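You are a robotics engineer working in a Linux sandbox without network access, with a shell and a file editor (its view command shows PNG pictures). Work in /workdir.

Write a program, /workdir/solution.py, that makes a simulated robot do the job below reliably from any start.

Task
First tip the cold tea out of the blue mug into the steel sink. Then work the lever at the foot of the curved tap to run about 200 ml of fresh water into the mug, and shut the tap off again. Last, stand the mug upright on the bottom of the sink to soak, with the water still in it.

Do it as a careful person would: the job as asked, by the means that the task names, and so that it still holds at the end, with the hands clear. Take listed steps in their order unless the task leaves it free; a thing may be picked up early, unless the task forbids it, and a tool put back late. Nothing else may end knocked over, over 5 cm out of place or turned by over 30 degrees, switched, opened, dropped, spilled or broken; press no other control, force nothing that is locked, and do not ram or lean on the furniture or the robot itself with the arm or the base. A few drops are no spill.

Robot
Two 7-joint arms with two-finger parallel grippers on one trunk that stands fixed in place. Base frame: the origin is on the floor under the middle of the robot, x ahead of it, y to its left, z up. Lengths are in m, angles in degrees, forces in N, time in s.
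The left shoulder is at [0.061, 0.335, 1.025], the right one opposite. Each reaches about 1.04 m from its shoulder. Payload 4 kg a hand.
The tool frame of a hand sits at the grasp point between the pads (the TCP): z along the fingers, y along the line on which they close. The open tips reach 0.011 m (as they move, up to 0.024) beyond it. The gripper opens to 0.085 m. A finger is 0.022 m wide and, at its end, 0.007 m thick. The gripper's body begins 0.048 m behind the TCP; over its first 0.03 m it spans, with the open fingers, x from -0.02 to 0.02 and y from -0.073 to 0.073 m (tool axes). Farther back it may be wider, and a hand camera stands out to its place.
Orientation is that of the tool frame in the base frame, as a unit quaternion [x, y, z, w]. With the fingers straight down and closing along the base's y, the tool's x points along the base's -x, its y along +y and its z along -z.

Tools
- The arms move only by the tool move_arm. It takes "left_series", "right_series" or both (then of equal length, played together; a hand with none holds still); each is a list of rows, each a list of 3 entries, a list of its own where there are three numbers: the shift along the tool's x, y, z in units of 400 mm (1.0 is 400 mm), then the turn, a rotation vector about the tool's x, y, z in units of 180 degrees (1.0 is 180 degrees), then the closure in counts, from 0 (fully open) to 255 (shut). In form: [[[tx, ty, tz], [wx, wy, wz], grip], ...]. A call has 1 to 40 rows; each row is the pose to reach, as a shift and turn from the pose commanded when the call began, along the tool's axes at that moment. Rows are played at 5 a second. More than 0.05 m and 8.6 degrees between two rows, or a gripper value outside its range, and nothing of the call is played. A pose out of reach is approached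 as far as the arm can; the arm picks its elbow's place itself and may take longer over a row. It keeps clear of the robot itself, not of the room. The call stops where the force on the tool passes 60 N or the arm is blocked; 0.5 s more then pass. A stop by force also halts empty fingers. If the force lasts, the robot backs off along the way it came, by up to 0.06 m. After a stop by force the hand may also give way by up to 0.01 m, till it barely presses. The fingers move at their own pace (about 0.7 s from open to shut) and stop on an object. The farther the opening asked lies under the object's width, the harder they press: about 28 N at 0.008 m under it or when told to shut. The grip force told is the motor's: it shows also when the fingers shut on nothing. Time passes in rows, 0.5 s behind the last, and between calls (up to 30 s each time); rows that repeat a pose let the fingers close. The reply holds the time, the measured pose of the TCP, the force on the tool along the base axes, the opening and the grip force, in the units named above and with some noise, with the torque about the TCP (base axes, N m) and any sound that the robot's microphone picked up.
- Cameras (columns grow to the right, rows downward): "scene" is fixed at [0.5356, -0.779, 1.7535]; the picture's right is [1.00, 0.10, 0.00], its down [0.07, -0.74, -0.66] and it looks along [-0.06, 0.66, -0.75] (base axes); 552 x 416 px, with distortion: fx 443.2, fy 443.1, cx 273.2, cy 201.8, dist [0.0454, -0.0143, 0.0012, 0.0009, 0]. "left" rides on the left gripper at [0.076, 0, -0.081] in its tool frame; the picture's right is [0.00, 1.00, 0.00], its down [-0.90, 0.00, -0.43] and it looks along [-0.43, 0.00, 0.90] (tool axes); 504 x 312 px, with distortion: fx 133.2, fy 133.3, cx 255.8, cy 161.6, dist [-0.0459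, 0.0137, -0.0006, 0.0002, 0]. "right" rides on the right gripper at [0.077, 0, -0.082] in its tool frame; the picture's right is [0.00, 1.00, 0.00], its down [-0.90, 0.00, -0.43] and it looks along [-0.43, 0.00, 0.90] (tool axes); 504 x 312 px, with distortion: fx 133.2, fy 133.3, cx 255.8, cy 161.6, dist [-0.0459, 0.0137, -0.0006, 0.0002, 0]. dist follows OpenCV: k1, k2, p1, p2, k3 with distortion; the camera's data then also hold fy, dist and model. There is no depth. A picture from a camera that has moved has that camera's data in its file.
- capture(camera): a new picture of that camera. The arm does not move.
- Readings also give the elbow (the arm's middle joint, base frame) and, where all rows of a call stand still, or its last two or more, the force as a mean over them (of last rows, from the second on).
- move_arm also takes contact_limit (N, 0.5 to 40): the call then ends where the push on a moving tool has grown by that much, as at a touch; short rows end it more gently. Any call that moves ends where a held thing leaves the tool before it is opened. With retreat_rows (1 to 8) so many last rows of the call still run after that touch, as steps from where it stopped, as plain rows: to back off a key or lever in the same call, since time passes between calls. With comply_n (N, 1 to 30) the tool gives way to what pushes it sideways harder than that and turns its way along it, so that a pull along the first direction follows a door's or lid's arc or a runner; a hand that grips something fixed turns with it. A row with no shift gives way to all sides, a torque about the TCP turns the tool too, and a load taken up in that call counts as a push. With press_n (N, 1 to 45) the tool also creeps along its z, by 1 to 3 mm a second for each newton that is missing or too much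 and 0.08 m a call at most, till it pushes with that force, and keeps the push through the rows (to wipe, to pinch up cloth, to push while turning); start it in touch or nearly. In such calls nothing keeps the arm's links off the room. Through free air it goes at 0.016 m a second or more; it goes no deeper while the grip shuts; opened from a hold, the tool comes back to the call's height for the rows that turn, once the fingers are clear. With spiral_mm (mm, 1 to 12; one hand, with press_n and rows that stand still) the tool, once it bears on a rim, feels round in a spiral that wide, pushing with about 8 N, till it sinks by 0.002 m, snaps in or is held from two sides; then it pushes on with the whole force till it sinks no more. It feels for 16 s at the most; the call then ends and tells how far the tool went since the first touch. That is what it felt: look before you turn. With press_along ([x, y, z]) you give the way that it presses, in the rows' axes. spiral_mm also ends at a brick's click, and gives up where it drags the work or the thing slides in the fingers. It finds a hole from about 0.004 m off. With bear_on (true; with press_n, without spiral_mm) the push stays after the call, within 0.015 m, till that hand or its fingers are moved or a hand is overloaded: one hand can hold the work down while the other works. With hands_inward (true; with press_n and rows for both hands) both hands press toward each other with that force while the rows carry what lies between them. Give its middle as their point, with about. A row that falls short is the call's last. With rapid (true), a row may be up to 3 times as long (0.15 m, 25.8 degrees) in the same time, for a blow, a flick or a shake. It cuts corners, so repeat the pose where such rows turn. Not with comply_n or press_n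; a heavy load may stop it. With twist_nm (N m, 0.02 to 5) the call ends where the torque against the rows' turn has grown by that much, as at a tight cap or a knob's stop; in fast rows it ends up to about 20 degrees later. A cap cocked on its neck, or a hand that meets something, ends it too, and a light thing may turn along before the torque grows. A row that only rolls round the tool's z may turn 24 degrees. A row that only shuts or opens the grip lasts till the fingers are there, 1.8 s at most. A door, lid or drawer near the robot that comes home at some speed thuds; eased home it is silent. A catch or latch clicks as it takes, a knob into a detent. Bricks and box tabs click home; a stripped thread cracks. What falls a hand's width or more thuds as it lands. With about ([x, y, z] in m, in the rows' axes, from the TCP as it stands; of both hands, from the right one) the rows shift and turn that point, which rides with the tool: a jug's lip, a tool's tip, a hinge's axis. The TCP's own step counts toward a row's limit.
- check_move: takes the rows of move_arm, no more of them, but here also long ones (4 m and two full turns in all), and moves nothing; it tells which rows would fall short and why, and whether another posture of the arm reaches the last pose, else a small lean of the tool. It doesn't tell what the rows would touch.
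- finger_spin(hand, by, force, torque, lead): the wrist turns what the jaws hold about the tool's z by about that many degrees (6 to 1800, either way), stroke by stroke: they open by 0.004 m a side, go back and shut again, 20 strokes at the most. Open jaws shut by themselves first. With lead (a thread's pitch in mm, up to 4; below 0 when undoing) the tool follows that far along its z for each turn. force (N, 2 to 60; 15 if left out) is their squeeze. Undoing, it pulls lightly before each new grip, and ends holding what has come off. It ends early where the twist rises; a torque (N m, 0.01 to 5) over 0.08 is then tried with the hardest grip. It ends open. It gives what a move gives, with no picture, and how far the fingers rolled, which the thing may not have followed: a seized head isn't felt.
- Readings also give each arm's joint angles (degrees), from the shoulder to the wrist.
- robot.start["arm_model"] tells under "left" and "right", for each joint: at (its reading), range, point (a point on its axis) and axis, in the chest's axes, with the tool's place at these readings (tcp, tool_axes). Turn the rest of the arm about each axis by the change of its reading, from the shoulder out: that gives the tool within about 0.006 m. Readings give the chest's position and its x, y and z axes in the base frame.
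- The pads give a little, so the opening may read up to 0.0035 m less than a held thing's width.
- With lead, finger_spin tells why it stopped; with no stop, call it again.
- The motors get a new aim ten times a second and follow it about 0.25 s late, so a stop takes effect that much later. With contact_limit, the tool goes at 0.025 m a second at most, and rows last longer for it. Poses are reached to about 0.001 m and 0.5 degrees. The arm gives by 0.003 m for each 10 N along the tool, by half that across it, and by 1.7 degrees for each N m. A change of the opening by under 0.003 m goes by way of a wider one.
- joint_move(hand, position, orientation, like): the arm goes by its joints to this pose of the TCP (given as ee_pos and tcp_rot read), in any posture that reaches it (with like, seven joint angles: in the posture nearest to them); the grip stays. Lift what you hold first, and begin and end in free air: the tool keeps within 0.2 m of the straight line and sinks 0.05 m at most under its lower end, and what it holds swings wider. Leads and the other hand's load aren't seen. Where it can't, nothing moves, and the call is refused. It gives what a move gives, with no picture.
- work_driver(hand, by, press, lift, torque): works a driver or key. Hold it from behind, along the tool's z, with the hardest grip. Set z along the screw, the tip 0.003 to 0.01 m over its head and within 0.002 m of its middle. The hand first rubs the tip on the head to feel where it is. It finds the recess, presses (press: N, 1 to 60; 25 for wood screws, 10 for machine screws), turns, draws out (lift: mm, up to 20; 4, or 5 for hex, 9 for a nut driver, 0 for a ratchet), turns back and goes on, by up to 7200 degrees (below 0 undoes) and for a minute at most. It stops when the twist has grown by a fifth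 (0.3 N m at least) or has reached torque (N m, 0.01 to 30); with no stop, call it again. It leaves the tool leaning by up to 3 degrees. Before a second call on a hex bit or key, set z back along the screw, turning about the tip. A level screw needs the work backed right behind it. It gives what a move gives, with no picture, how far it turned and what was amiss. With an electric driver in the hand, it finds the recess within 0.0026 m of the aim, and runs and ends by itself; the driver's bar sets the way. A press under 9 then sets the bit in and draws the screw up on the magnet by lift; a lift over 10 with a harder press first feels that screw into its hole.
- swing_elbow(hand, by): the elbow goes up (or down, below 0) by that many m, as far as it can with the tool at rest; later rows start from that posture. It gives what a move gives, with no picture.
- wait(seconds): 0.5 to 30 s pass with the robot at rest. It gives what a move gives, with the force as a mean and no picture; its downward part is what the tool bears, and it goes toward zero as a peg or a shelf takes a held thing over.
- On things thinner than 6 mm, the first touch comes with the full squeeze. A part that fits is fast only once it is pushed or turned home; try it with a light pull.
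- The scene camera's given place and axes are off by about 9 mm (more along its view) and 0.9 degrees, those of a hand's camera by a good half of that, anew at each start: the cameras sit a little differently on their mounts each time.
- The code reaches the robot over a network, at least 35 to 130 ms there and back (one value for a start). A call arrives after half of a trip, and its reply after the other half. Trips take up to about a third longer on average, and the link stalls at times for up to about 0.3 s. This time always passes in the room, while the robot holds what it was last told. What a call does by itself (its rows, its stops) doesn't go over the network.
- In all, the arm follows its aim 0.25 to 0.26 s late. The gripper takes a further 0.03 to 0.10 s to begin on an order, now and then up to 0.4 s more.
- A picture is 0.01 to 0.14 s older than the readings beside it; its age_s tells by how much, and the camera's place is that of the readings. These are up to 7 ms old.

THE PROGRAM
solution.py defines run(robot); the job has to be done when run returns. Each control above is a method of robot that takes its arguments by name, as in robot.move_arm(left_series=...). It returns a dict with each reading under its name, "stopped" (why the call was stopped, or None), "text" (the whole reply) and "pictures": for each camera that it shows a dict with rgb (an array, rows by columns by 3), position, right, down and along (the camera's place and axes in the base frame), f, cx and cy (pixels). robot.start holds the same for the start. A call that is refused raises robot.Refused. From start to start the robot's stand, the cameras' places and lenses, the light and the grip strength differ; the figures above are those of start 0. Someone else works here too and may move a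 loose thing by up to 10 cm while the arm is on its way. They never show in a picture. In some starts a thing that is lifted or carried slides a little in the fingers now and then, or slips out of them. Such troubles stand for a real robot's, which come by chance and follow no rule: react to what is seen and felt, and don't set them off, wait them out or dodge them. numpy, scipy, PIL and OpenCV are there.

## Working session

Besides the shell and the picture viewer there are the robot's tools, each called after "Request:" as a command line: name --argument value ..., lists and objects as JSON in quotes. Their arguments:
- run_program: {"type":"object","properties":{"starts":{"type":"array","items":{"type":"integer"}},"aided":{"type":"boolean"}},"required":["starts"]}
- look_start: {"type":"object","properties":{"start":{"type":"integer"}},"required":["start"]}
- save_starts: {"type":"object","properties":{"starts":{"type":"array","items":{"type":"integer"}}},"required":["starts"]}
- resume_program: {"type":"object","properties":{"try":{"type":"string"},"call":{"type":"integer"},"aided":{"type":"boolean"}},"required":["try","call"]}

Start 0 reads:
time_s: 0.0
left_ee_pos: [0.3508, 0.1361, 1.1584]
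left_tcp_rot: [0.0, 1.0, 0.0, 0.0]
left_force: [-0.3, 0.7, 0.0]
left_moment: [0.01, -0.01, 0.03]
left_opening: 0.0851
left_grip_force: 0.0
left_joint angles: [15.8, 5.8, -20.2, 80.2, 2.0, 94.4, 144.3]
left_elbow: [0.0999, 0.3257, 1.4438]
right_ee_pos: [0.3056, -0.5795, 1.1776]
right_tcp_rot: [0.0, 1.0, 0.0, 0.0]
right_force: [0.0, 0.1, 0.3]
right_moment: [0.02, 0.0, -0.01]
right_opening: 0.0852
right_grip_force: 0.0
right_joint angles: [-23.4, 5.0, 25.3, 77.5, -2.2, 97.9, -131.6]
right_elbow: [0.093, -0.3523, 1.4439]
chest position: [0.0, -0.0001, 1.0248]
chest axes: [[1.0, -0.0002, 0.0], [0.0002, 1.0, 0.0], [0.0, 0.0, 1.0]]
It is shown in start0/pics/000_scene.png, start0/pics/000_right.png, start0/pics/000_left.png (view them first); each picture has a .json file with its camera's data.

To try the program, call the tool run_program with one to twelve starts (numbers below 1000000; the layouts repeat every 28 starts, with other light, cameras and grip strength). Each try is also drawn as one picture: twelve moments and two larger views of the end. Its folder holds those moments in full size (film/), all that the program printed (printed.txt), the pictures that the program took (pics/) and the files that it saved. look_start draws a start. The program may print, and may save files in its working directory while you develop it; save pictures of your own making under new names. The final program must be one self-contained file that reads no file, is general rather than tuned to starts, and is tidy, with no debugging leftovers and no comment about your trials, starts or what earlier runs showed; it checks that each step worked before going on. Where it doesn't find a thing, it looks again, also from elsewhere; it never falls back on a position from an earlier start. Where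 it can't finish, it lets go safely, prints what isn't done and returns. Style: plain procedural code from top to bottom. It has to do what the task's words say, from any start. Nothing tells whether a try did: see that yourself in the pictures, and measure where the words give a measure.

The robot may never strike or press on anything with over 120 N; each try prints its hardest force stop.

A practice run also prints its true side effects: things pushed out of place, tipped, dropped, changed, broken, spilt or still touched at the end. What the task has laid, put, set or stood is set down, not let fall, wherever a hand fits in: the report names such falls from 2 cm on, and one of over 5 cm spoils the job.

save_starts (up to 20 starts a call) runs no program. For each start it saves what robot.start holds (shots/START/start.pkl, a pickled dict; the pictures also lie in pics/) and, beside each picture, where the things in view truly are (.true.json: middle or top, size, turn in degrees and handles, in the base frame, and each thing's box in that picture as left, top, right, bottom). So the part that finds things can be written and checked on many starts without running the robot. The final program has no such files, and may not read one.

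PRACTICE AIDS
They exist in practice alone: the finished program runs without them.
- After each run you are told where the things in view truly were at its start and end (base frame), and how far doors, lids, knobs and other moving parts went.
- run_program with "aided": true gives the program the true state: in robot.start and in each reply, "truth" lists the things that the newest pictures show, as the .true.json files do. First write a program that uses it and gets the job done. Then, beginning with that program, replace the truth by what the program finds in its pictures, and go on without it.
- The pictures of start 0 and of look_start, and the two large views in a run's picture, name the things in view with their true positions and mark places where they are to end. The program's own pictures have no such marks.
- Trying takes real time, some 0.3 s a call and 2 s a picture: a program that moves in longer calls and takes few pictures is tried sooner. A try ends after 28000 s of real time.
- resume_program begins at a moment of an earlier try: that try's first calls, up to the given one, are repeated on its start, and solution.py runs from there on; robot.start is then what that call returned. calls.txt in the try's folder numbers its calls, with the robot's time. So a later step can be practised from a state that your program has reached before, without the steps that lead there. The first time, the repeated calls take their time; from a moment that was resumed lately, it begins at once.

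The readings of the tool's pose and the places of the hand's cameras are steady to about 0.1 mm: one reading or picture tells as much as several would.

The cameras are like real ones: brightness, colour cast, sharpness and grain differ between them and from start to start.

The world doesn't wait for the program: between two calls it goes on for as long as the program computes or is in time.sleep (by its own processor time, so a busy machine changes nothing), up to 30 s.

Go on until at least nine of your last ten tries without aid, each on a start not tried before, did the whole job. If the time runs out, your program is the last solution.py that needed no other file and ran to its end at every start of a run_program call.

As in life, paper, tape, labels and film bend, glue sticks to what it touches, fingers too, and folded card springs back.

```bash
cd /workdir; ls -laR . | head -50; cat start0/pics/*.json; nproc; free -g; python3 -V
```

```text
.:
total 16
drwxr-xr-x  4 agent agent 4096 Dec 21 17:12 .
drwxr-xr-x 22 root  root  4096 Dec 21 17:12 ..
drwxr-xr-x  2 agent agent 4096 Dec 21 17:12 pics
drwxr-xr-x  3 agent agent 4096 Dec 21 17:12 start0

./pics:
total 8
drwxr-xr-x 2 agent agent 4096 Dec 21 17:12 .
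drwxr-xr-x 4 agent agent 4096 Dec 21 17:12 ..

./start0:
total 12
drwxr-xr-x 3 agent agent 4096 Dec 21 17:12 .
drwxr-xr-x 4 agent agent 4096 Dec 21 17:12 ..
drwxr-xr-x 2 agent agent 4096 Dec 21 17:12 pics

./start0/pics:
total 776
drwxr-xr-x 2 agent agent   4096 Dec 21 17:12 .
drwxr-xr-x 3 agent agent   4096 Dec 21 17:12 ..
-rw-r--r-- 1 agent agent    274 Jan  1  1970 000_left.json
-rw-r--r-- 1 agent agent 207727 Jan  1  1970 000_left.png
-rw-r--r-- 1 agent agent    274 Jan  1  1970 000_right.json
-rw-r--r-- 1 agent agent 199615 Jan  1  1970 000_right.png
-rw-r--r-- 1 agent agent    273 Jan  1  1970 000_scene.json
-rw-r--r-- 1 agent agent 364397 Jan  1  1970 000_scene.png
{"position": [0.2738, 0.1365, 1.2394], "right": [-0.0001, 1.0, -0.0001], "down": [0.903, 0.0001, 0.4297], "along": [0.4297, -0.0001, -0.903], "f": 133.2, "cx": 255.8, "cy": 161.6, "fy": 133.3, "dist": [-0.0459, 0.0137, -0.0006, 0.0002, 0], "model": "radial", "age_s": 0.094}{"position": [0.2283, -0.5796, 1.2595], "right": [-0.0006, 1.0, -0.0003], "down": [0.9028, 0.0006, 0.4302], "along": [0.4302, -0.0, -0.9028], "f": 133.2, "cx": 255.8, "cy": 161.6, "fy": 133.3, "dist": [-0.0459, 0.0137, -0.0006, 0.0002, 0], "model": "radial", "age_s": 0.074}{"position": [0.5356, -0.779, 1.7535], "right": [0.9955, 0.0952, 0.0], "down": [0.0711, -0.744, -0.6644], "along": [-0.0632, 0.6613, -0.7474], "f": 443.2, "cx": 273.2, "cy": 201.8, "fy": 443.1, "dist": [0.0454, -0.0143, 0.0012, 0.0009, 0], "model": "radial", "age_s": 0.09}2
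               total        used        free      shared  buff/cache   available
Mem:               3           0           3           0           0           3
Swap:              0           0           0
Python 3.13.15
```

View /workdir/start0/pics/000_scene.png

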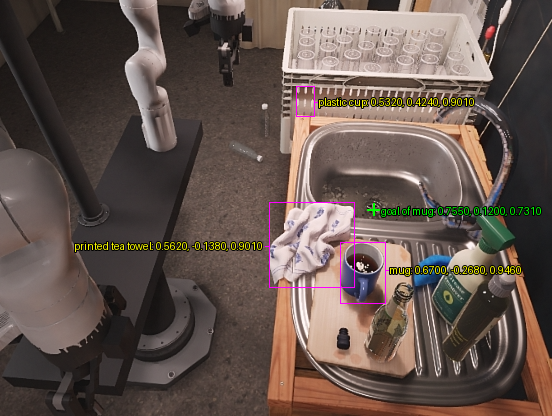

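View /workdir/start0/pics/000_right.png

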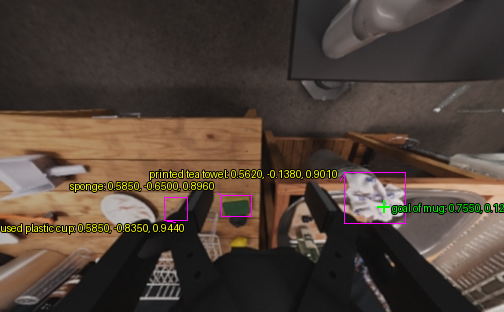

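View /workdir/start0/pics/000_left.png

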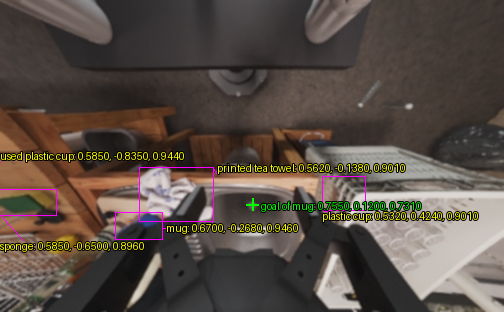

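Request:
save_starts --starts '[0,1,2,3,4,5,6,7,8,9,10,11,12,13]'

```text
shots/0: start.pkl, pics/000_scene.true.json, pics/000_right.true.json, pics/000_left.true.json
shots/1: start.pkl, pics/000_scene.true.json, pics/000_right.true.json, pics/000_left.true.json
shots/2: start.pkl, pics/000_scene.true.json, pics/000_right.true.json, pics/000_left.true.json
shots/3: start.pkl, pics/000_scene.true.json, pics/000_right.true.json, pics/000_left.true.json
shots/4: start.pkl, pics/000_scene.true.json, pics/000_right.true.json, pics/000_left.true.json
shots/5: start.pkl, pics/000_scene.true.json, pics/000_right.true.json, pics/000_left.true.json
shots/6: start.pkl, pics/000_scene.true.json, pics/000_right.true.json, pics/000_left.true.json
shots/7: start.pkl, pics/000_scene.true.json, pics/000_right.true.json, pics/000_left.true.json
shots/8: start.pkl, pics/000_scene.true.json, pics/000_right.true.json, pics/000_left.true.json
shots/9: start.pkl, pics/000_scene.true.json, pics/000_right.true.json, pics/000_left.true.json
shots/10: start.pkl, pics/000_scene.true.json, pics/000_right.true.json, pics/000_left.true.json
shots/11: start.pkl, pics/000_scene.true.json, pics/000_right.true.json, pics/000_left.true.json
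shots/12: start.pkl, pics/000_scene.true.json, pics/000_right.true.json, pics/000_left.true.json
shots/13: start.pkl, pics/000_scene.true.json, pics/000_right.true.json, pics/000_left.true.json
```

```bash
cd /workdir; ls -R . | head -80; cat shots/0/*.true.json shots/0/pics/*.true.json
```

```text
.:
pics
shots
start0

./pics:

./shots:
0
1
10
11
12
13
2
3
4
5
6
7
8
9

./shots/0:
pics
start.pkl

./shots/0/pics:
000_left.json
000_left.png
000_left.true.json
000_right.json
000_right.png
000_right.true.json
000_scene.json
000_scene.png
000_scene.true.json

./shots/1:
pics
start.pkl

./shots/1/pics:
000_left.json
000_left.png
000_left.true.json
000_right.json
000_right.png
000_right.true.json
000_scene.json
000_scene.png
000_scene.true.json

./shots/10:
pics
start.pkl

./shots/10/pics:
000_left.json
000_left.png
000_left.true.json
000_right.json
000_right.png
000_right.true.json
000_scene.json
000_scene.png
000_scene.true.json

./shots/11:
pics
start.pkl

./shots/11/pics:
000_left.json
000_left.png
000_left.true.json
000_right.json
000_right.png
000_right.true.json
000_scene.json
{"time_s": 0.0, "things": [{"name": "mug", "centre": [0.67, -0.268, 0.946], "size": [0.116, 0.078, 0.095], "yaw": -90.0, "tilt": 0, "foot_top_z": [0.899, 0.994], "handles": [[0.67, -0.322, 0.954]], "box": [115, 212, 162, 239]}, {"name": "sink bowl", "top": [0.755, 0.12, 0.731], "size": [0.23, 0.27], "yaw": -90.0}, {"name": "sponge", "centre": [0.585, -0.65, 0.896], "corners": [[0.621, -0.69, 0.883], [0.608, -0.602, 0.883], [0.549, -0.61, 0.897], [0.561, -0.699, 0.909]], "top_z": 0.912, "box": [-9, 189, 56, 215]}, {"name": "plastic cup", "centre": [0.532, 0.424, 0.901], "size": [0.072, 0.069, 0.128], "yaw": -89.0, "tilt": 180, "foot_top_z": [0.837, 0.965], "box": [322, 176, 365, 210]}, {"name": "printed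 tea towel", "centre": [0.562, -0.138, 0.901], "corners": [[0.667, -0.03, 0.893], [0.523, -0.054, 0.891], [0.491, -0.24, 0.847], [0.593, -0.226, 0.917]], "top_z": 0.944, "box": [139, 167, 213, 221]}, {"name": "used plastic cup", "centre": [0.585, -0.835, 0.944], "size": [0.072, 0.069, 0.128], "yaw": -90.0, "tilt": 0, "foot_top_z": [0.88, 1.008], "box": [-38, 195, -19, 211]}]}{"time_s": 0.0, "things": [{"name": "mug", "centre": [0.67, -0.268, 0.946], "size": [0.116, 0.078, 0.095], "yaw": -90.0, "tilt": 0, "foot_top_z": [0.899, 0.994], "handles": [[0.67, -0.322, 0.954]]}, {"name": "sink bowl", "top": [0.755, 0.12, 0.731], "size": [0.23, 0.27], "yaw": -90.0}, {"name": "sponge", "centre": [0.585, -0.65, 0.896], "corners": [[0.621, -0.69, 0.883], [0.608, -0.602, 0.883], [0.549, -0.61, 0.897], [0.561, -0.699, 0.909]], "top_z": 0.912, "box": [221, 195, 251, 216]}, {"name": "plastic cup", "centre": [0.532, 0.424, 0.901], "size": [0.072, 0.069, 0.128], "yaw": -89.0, "tilt": 180, "foot_top_z": [0.837, 0.965]}, {"name": "printed tea towel", "centre": [0.562, -0.138, 0.901], "corners": [[0.667, -0.03, 0.893], [0.523, -0.054, 0.891], [0.491, -0.24, 0.847], [0.593, -0.226, 0.917]], "top_z": 0.944, "box": [344, 172, 405, 223]}, {"name": "used plastic cup", "centre": [0.585, -0.835, 0.944], "size": [0.072, 0.069, 0.128], "yaw": -90.0, "tilt": 0, "foot_top_z": [0.88, 1.008], "box": [164, 197, 187, 220]}]}{"time_s": 0.0, "things": [{"name": "mug", "centre": [0.67, -0.268, 0.946], "size": [0.116, 0.078, 0.095], "yaw": -90.0, "tilt": 0, "foot_top_z": [0.899, 0.994], "handles": [[0.67, -0.322, 0.954]], "box": [340, 242, 385, 303]}, {"name": "sink bowl", "top": [0.755, 0.12, 0.731], "size": [0.23, 0.27], "yaw": -90.0}, {"name": "sponge", "centre": [0.585, -0.65, 0.896], "corners": [[0.621, -0.69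, 0.883], [0.608, -0.602, 0.883], [0.549, -0.61, 0.897], [0.561, -0.699, 0.909]], "top_z": 0.912}, {"name": "plastic cup", "centre": [0.532, 0.424, 0.901], "size": [0.072, 0.069, 0.128], "yaw": -89.0, "tilt": 180, "foot_top_z": [0.837, 0.965], "box": [296, 86, 314, 116]}, {"name": "printed tea towel", "centre": [0.562, -0.138, 0.901], "corners": [[0.667, -0.03, 0.893], [0.523, -0.054, 0.891], [0.491, -0.24, 0.847], [0.593, -0.226, 0.917]], "top_z": 0.944, "box": [269, 202, 354, 287]}, {"name": "used plastic cup", "centre": [0.585, -0.835, 0.944], "size": [0.072, 0.069, 0.128], "yaw": -90.0, "tilt": 0, "foot_top_z": [0.88, 1.008]}]}cat: 'shots/0/*.true.json': No such file or directory
```

Request:
save_starts --starts '[14,15,16,17,18,19,20,21,22,23,24,25,26,27,28,29]'

```text
shots/14: start.pkl, pics/000_scene.true.json, pics/000_right.true.json, pics/000_left.true.json
shots/15: start.pkl, pics/000_scene.true.json, pics/000_right.true.json, pics/000_left.true.json
shots/16: start.pkl, pics/000_scene.true.json, pics/000_right.true.json, pics/000_left.true.json
shots/17: start.pkl, pics/000_scene.true.json, pics/000_right.true.json, pics/000_left.true.json
shots/18: start.pkl, pics/000_scene.true.json, pics/000_right.true.json, pics/000_left.true.json
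shots/19: start.pkl, pics/000_scene.true.json, pics/000_right.true.json, pics/000_left.true.json
shots/20: start.pkl, pics/000_scene.true.json, pics/000_right.true.json, pics/000_left.true.json
shots/21: start.pkl, pics/000_scene.true.json, pics/000_right.true.json, pics/000_left.true.json
shots/22: start.pkl, pics/000_scene.true.json, pics/000_right.true.json, pics/000_left.true.json
shots/23: start.pkl, pics/000_scene.true.json, pics/000_right.true.json, pics/000_left.true.json
shots/24: start.pkl, pics/000_scene.true.json, pics/000_right.true.json, pics/000_left.true.json
shots/25: start.pkl, pics/000_scene.true.json, pics/000_right.true.json, pics/000_left.true.json
shots/26: start.pkl, pics/000_scene.true.json, pics/000_right.true.json, pics/000_left.true.json
shots/27: start.pkl, pics/000_scene.true.json, pics/000_right.true.json, pics/000_left.true.json
shots/28: start.pkl, pics/000_scene.true.json, pics/000_right.true.json, pics/000_left.true.json
shots/29: start.pkl, pics/000_scene.true.json, pics/000_right.true.json, pics/000_left.true.json
```

```bash
cd /workdir; cat > /tmp/a.py <<'E'
import json,pickle,numpy as np
from PIL import Image
for s in range(30):
    t=json.load(open(f'shots/{s}/pics/000_scene.true.json'))
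    c=json.load(open(f'shots/{s}/pics/000_scene.json'))
    d={x['name']:x for x in t['things']}
    m=d.get('mug');k=d.get('sink bowl')
    print(s,m['centre'],m['size'],m['yaw'],m['foot_top_z'],m['handles'],'|',k['top'],k['size'],k['yaw'],'|',c['position'],c['along'],c['f'],[n for n in d if n not in('mug','sink bowl')])
st=pickle.load(open('shots/0/start.pkl','rb'))
for k,v in st.items():
    if k!='pictures': print(k,v)
print(st['pictures']['scene'].keys())
for g in range(3):
    W=Image.new('RGB',(552*4,416*3))
    for i in range(12):
        s=g*12+i
        if s<30: W.paste(Image.open(f'shots/{s}/pics/000_scene.png'),(i%4*552,i//4*416))
    W.save(f'/tmp/sheet{g}.png')
E
python3 /tmp/a.py
```

```text
0 [0.67, -0.268, 0.946] [0.116, 0.078, 0.095] -90.0 [0.899, 0.994] [[0.67, -0.322, 0.954]] | [0.755, 0.12, 0.731] [0.23, 0.27] -90.0 | [0.5356, -0.779, 1.7535] [-0.0632, 0.6613, -0.7474] 443.2 ['sponge', 'plastic cup', 'printed tea towel', 'used plastic cup']
1 [0.72, -0.218, 0.946] [0.116, 0.078, 0.095] -90.0 [0.899, 0.994] [[0.72, -0.272, 0.954]] | [0.805, 0.17, 0.731] [0.23, 0.27] -90.0 | [0.605, 0.6803, 1.553] [0.0263, -0.7737, -0.6329] 489.8 ['sponge', 'used plastic cup']
2 [0.67, -0.218, 0.946] [0.116, 0.078, 0.095] -90.0 [0.899, 0.994] [[0.67, -0.272, 0.954]] | [0.755, 0.17, 0.731] [0.23, 0.27] -90.0 | [0.6157, 0.5644, 1.661] [-0.0472, -0.6916, -0.7207] 425.2 ['sponge', 'used plastic cup', 'sink plug', 'bottle stopper']
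3 [0.67, -0.268, 0.946] [0.116, 0.078, 0.095] -90.0 [0.899, 0.994] [[0.67, -0.322, 0.954]] | [0.755, 0.12, 0.731] [0.23, 0.27] -90.0 | [0.7638, 0.3876, 1.7784] [-0.2419, -0.5345, -0.8098] 352.3 ['plastic cup', 'printed tea towel', 'sponge', 'tall plastic cup']
4 [0.72, -0.218, 0.946] [0.116, 0.078, 0.095] -90.0 [0.899, 0.994] [[0.72, -0.272, 0.954]] | [0.805, 0.17, 0.731] [0.23, 0.27] -90.0 | [0.8414, 0.4701, 1.7378] [-0.3126, -0.5311, -0.7875] 367.2 ['sponge', 'used plastic cup', 'printed tea towel']
5 [0.67, -0.218, 0.946] [0.116, 0.078, 0.095] -90.0 [0.899, 0.994] [[0.67, -0.272, 0.954]] | [0.755, 0.17, 0.731] [0.23, 0.27] -90.0 | [0.7642, 0.7244, 1.9924] [-0.1899, -0.6266, -0.7558] 512.6 ['sponge', 'used plastic cup', 'sink plug']
6 [0.67, -0.268, 0.946] [0.116, 0.078, 0.095] -90.0 [0.899, 0.994] [[0.67, -0.322, 0.954]] | [0.755, 0.12, 0.731] [0.23, 0.27] -90.0 | [0.7054, 0.4566, 1.7129] [-0.2132, -0.5775, -0.788] 365.5 ['sponge', 'used plastic cup', 'bottle stopper', 'sink plug']
7 [0.72, -0.218, 0.946] [0.116, 0.078, 0.095] -90.0 [0.899, 0.994] [[0.72, -0.272, 0.954]] | [0.805, 0.17, 0.731] [0.23, 0.27] -90.0 | [0.7566, 0.6488, 1.5939] [-0.1546, -0.7534, -0.6392] 409.3 ['printed tea towel', 'sponge']
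8 [0.67, -0.218, 0.946] [0.116, 0.078, 0.095] -90.0 [0.899, 0.994] [[0.67, -0.272, 0.954]] | [0.755, 0.17, 0.731] [0.23, 0.27] -90.0 | [0.5485, 0.5665, 1.6817] [0.0523, -0.6558, -0.7531] 504.8 ['sponge', 'used plastic cup']
9 [0.67, -0.268, 0.946] [0.116, 0.078, 0.095] -90.0 [0.899, 0.994] [[0.67, -0.322, 0.954]] | [0.755, 0.12, 0.731] [0.23, 0.27] -90.0 | [0.5272, 0.6391, 1.5448] [0.1078, -0.7737, -0.6244] 484.9 ['printed tea towel', 'sponge']
10 [0.72, -0.218, 0.946] [0.116, 0.078, 0.095] -90.0 [0.899, 0.994] [[0.72, -0.272, 0.954]] | [0.805, 0.17, 0.731] [0.23, 0.27] -90.0 | [0.6918, -0.6004, 1.5863] [-0.1437, 0.7428, -0.6539] 496.2 ['printed tea towel', 'plastic cup']
11 [0.67, -0.218, 0.946] [0.116, 0.078, 0.095] -90.0 [0.899, 0.994] [[0.67, -0.272, 0.954]] | [0.755, 0.17, 0.731] [0.23, 0.27] -90.0 | [1.0761, 0.9453, 2.253] [-0.3469, -0.585, -0.7331] 563.1 ['sponge', 'used plastic cup', 'sink plug']
12 [0.67, -0.268, 0.946] [0.116, 0.078, 0.095] -90.0 [0.899, 0.994] [[0.67, -0.322, 0.954]] | [0.755, 0.12, 0.731] [0.23, 0.27] -90.0 | [0.8837, 0.5715, 2.0357] [-0.2725, -0.5274, -0.8047] 492.5 ['plastic cup', 'sponge', 'printed tea towel', 'used plastic cup', 'tall plastic cup', 'bottle stopper', 'sink plug']
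13 [0.72, -0.218, 0.946] [0.116, 0.078, 0.095] -90.0 [0.899, 0.994] [[0.72, -0.272, 0.954]] | [0.805, 0.17, 0.731] [0.23, 0.27] -90.0 | [0.4389, 0.6906, 1.444] [0.3234, -0.7924, -0.5172] 521.1 ['printed tea towel', 'bottle stopper', 'chopping board', 'beer bottle']
14 [0.67, -0.218, 0.946] [0.116, 0.078, 0.095] -90.0 [0.899, 0.994] [[0.67, -0.272, 0.954]] | [0.755, 0.17, 0.731] [0.23, 0.27] -90.0 | [0.7927, 0.5922, 1.6165] [-0.2864, -0.6786, -0.6763] 395.4 ['sponge', 'used plastic cup', 'printed tea towel', 'sink plug']
15 [0.67, -0.268, 0.946] [0.116, 0.078, 0.095] -90.0 [0.899, 0.994] [[0.67, -0.322, 0.954]] | [0.755, 0.12, 0.731] [0.23, 0.27] -90.0 | [0.8469, 0.3834, 1.7497] [-0.3867, -0.4791, -0.788] 374.7 ['sponge', 'plastic cup', 'used plastic cup']
16 [0.72, -0.218, 0.946] [0.116, 0.078, 0.095] -90.0 [0.899, 0.994] [[0.72, -0.272, 0.954]] | [0.805, 0.17, 0.731] [0.23, 0.27] -90.0 | [1.0319, 0.424, 1.6932] [-0.4753, -0.4699, -0.7439] 386.3 ['sponge', 'printed tea towel', 'plastic cup', 'used plastic cup']
17 [0.67, -0.218, 0.946] [0.116, 0.078, 0.095] -90.0 [0.899, 0.994] [[0.67, -0.272, 0.954]] | [0.755, 0.17, 0.731] [0.23, 0.27] -90.0 | [0.9605, 0.3754, 1.7356] [-0.4725, -0.3996, -0.7855] 378.9 ['sponge', 'used plastic cup', 'sink plug', 'bottle stopper']
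18 [0.67, -0.268, 0.946] [0.116, 0.078, 0.095] -90.0 [0.899, 0.994] [[0.67, -0.322, 0.954]] | [0.755, 0.12, 0.731] [0.23, 0.27] -90.0 | [0.6794, 0.4527, 1.7524] [-0.1447, -0.5988, -0.7877] 342.9 ['sponge']
19 [0.72, -0.218, 0.946] [0.116, 0.078, 0.095] -90.0 [0.899, 0.994] [[0.72, -0.272, 0.954]] | [0.805, 0.17, 0.731] [0.23, 0.27] -90.0 | [0.715, 0.516, 1.7235] [-0.1292, -0.6009, -0.7888] 361.9 ['sponge', 'plastic cup', 'used plastic cup']
20 [0.67, -0.218, 0.946] [0.116, 0.078, 0.095] -90.0 [0.899, 0.994] [[0.67, -0.272, 0.954]] | [0.755, 0.17, 0.731] [0.23, 0.27] -90.0 | [0.8167, 0.9377, 2.3186] [-0.1555, -0.6146, -0.7734] 563.1 ['sponge', 'plastic cup', 'used plastic cup', 'tall plastic cup', 'printed tea towel', 'sink plug', 'bottle stopper']
21 [0.67, -0.268, 0.946] [0.116, 0.078, 0.095] -90.0 [0.899, 0.994] [[0.67, -0.322, 0.954]] | [0.755, 0.12, 0.731] [0.23, 0.27] -90.0 | [0.9421, 0.9061, 2.2776] [-0.2506, -0.6068, -0.7543] 563.1 ['sponge', 'used plastic cup', 'plastic cup', 'printed tea towel', 'bottle stopper', 'sink plug']
22 [0.72, -0.218, 0.946] [0.116, 0.078, 0.095] -90.0 [0.899, 0.994] [[0.72, -0.272, 0.954]] | [0.805, 0.17, 0.731] [0.23, 0.27] -90.0 | [0.7236, 0.6278, 1.6317] [-0.0915, -0.7432, -0.6628] 409.2 ['printed tea towel', 'sponge']
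23 [0.67, -0.218, 0.946] [0.116, 0.078, 0.095] -90.0 [0.899, 0.994] [[0.67, -0.272, 0.954]] | [0.755, 0.17, 0.731] [0.23, 0.27] -90.0 | [0.9339, 0.4538, 1.6873] [-0.4458, -0.4961, -0.745] 391.4 ['sponge', 'used plastic cup', 'plastic cup', 'sink plug', 'printed tea towel', 'bottle stopper']
24 [0.67, -0.218, 0.946] [0.116, 0.078, 0.095] -90.0 [0.899, 0.994] [[0.67, -0.272, 0.954]] | [0.755, 0.17, 0.731] [0.23, 0.27] -90.0 | [1.0248, 0.9201, 2.316] [-0.3092, -0.5833, -0.7511] 563.1 ['sponge', 'used plastic cup', 'printed tea towel']
25 [0.67, -0.218, 0.946] [0.116, 0.078, 0.095] -90.0 [0.899, 0.994] [[0.67, -0.272, 0.954]] | [0.755, 0.17, 0.731] [0.23, 0.27] -90.0 | [0.9203, 0.5894, 1.5701] [-0.4423, -0.6307, -0.6376] 398.5 ['sponge', 'used plastic cup']
26 [0.67, -0.218, 0.946] [0.116, 0.078, 0.095] -90.0 [0.899, 0.994] [[0.67, -0.272, 0.954]] | [0.755, 0.17, 0.731] [0.23, 0.27] -90.0 | [0.8195, -0.7137, 1.7702] [-0.3618, 0.5976, -0.7155] 432.4 ['plastic cup', 'sponge', 'printed tea towel', 'used plastic cup']
27 [0.67, -0.218, 0.946] [0.116, 0.078, 0.095] -90.0 [0.899, 0.994] [[0.67, -0.272, 0.954]] | [0.755, 0.17, 0.731] [0.23, 0.27] -90.0 | [0.6012, 0.5395, 1.6869] [-0.0069, -0.6363, -0.7714] 500.1 ['sponge', 'used plastic cup', 'printed tea towel', 'sink plug', 'bottle stopper']
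28 [0.67, -0.268, 0.946] [0.116, 0.078, 0.095] -90.0 [0.899, 0.994] [[0.67, -0.322, 0.954]] | [0.755, 0.12, 0.731] [0.23, 0.27] -90.0 | [0.8117, 0.3446, 1.7852] [-0.3355, -0.4582, -0.8231] 363.1 ['sponge', 'used plastic cup', 'printed tea towel']
29 [0.72, -0.218, 0.946] [0.116, 0.078, 0.095] -90.0 [0.899, 0.994] [[0.72, -0.272, 0.954]] | [0.805, 0.17, 0.731] [0.23, 0.27] -90.0 | [0.6487, 0.505, 1.7501] [-0.0125, -0.6407, -0.7677] 416.5 ['plastic cup', 'sponge', 'used plastic cup']
stopped None
text time_s: 0.0
left_ee_pos: [0.3508, 0.1361, 1.1584]
left_tcp_rot: [0.0, 1.0, 0.0, 0.0]
left_force: [-0.3, 0.7, 0.0]
left_moment: [0.01, -0.01, 0.03]
left_opening: 0.0851
left_grip_force: 0.0
left_joint angles: [15.8, 5.8, -20.2, 80.2, 2.0, 94.4, 144.3]
left_elbow: [0.0999, 0.3257, 1.4438]
right_ee_pos: [0.3056, -0.5795, 1.1776]
right_tcp_rot: [0.0, 1.0, 0.0, 0.0]
right_force: [0.0, 0.1, 0.3]
right_moment: [0.02, 0.0, -0.01]
right_opening: 0.0852
right_grip_force: 0.0
right_joint angles: [-23.4, 5.0, 25.3, 77.5, -2.2, 97.9, -131.6]
right_elbow: [0.093, -0.3523, 1.4439]
chest position: [0.0, -0.0001, 1.0248]
chest axes: [[1.0, -0.0002, 0.0], [0.0002, 1.0, 0.0], [0.0, 0.0, 1.0]]
time_s 0.0
left_ee_pos [0.3508, 0.1361, 1.1584]
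left_tcp_rot [0.0, 1.0, 0.0, 0.0]
left_force [-0.3, 0.7, 0.0]
left_moment [0.01, -0.01, 0.03]
left_opening 0.0851
left_grip_force 0.0
left_joint angles [15.8, 5.8, -20.2, 80.2, 2.0, 94.4, 144.3]
left_elbow [0.0999, 0.3257, 1.4438]
right_ee_pos [0.3056, -0.5795, 1.1776]
right_tcp_rot [0.0, 1.0, 0.0, 0.0]
right_force [0.0, 0.1, 0.3]
right_moment [0.02, 0.0, -0.01]
right_opening 0.0852
right_grip_force 0.0
right_joint angles [-23.4, 5.0, 25.3, 77.5, -2.2, 97.9, -131.6]
right_elbow [0.093, -0.3523, 1.4439]
chest position [0.0, -0.0001, 1.0248]
chest axes [[1.0, -0.0002, 0.0], [0.0002, 1.0, 0.0], [0.0, 0.0, 1.0]]
arm_model {'left': {'at': [15.78, 5.76, -20.17, 80.19, 1.98, 94.41, 144.31], 'range': [[-175.0, 175.0], [-126.0, 126.0], [-175.0, 175.0], [2.0, 145.0], [-175.0, 175.0], [-117.0, 117.0], [-175.0, 175.0]], 'point': [[0.06, 0.33, -0.1284], [0.0615, 0.3352, 0.0], [0.0835, 0.3356, 0.2093], [0.1001, 0.3247, 0.4189], [0.2651, 0.1982, 0.4351], [0.3508, 0.1364, 0.4432], [0.3506, 0.1363, 0.2758]], 'axis': [[0.0, 0.0, -1.0], [0.2719, 0.9623, 0.0], [0.0965, -0.0273, 0.995], [0.5854, 0.81, -0.0346], [0.8096, -0.5819, 0.0768], [0.5836, 0.812, -0.0001], [-0.0001, 0.0, -1.0]], 'slides': [False, False, False, False, False, False, False], 'tcp': [0.3506, 0.1363, 0.1337], 'tool_axes': [[-1.0, 0.0002, 0.0001], [0.0002, 1.0, 0.0], [-0.0001, 0.0, -1.0]]}, 'right': {'at': [-23.44, 5.0, 25.3, 77.52, -2.16, 97.95, -131.64], 'range': [[-175.0, 175.0], [-126.0, 126.0], [-175.0, 175.0], [2.0, 145.0], [-175.0, 175.0], [-117.0, 117.0], [-175.0, 175.0]], 'point': [[0.06, -0.33, -0.1284], [0.0579, -0.3349, 0.0], [0.0722, -0.3481, 0.2096], [0.0938, -0.3512, 0.4189], [0.2357, -0.5012, 0.4475], [0.3056, -0.5795, 0.4622], [0.3057, -0.5794, 0.2947]], 'axis': [[0.0, 0.0, 1.0], [0.3978, 0.9175, 0.0], [-0.08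, 0.0347, -0.9962], [0.7503, 0.6601, -0.0373], [-0.6581, 0.7401, -0.1383], [0.7473, 0.6645, 0.0], [-0.0001, 0.0, 1.0]], 'slides': [False, False, False, False, False, False, False], 'tcp': [0.3057, -0.5794, 0.1527], 'tool_axes': [[-1.0, 0.0, -0.0001], [0.0, 1.0, 0.0], [0.0001, 0.0, -1.0]]}}
dict_keys(['position', 'right', 'down', 'along', 'f', 'cx', 'cy', 'fy', 'dist', 'model', 'age_s', 'rgb'])
```

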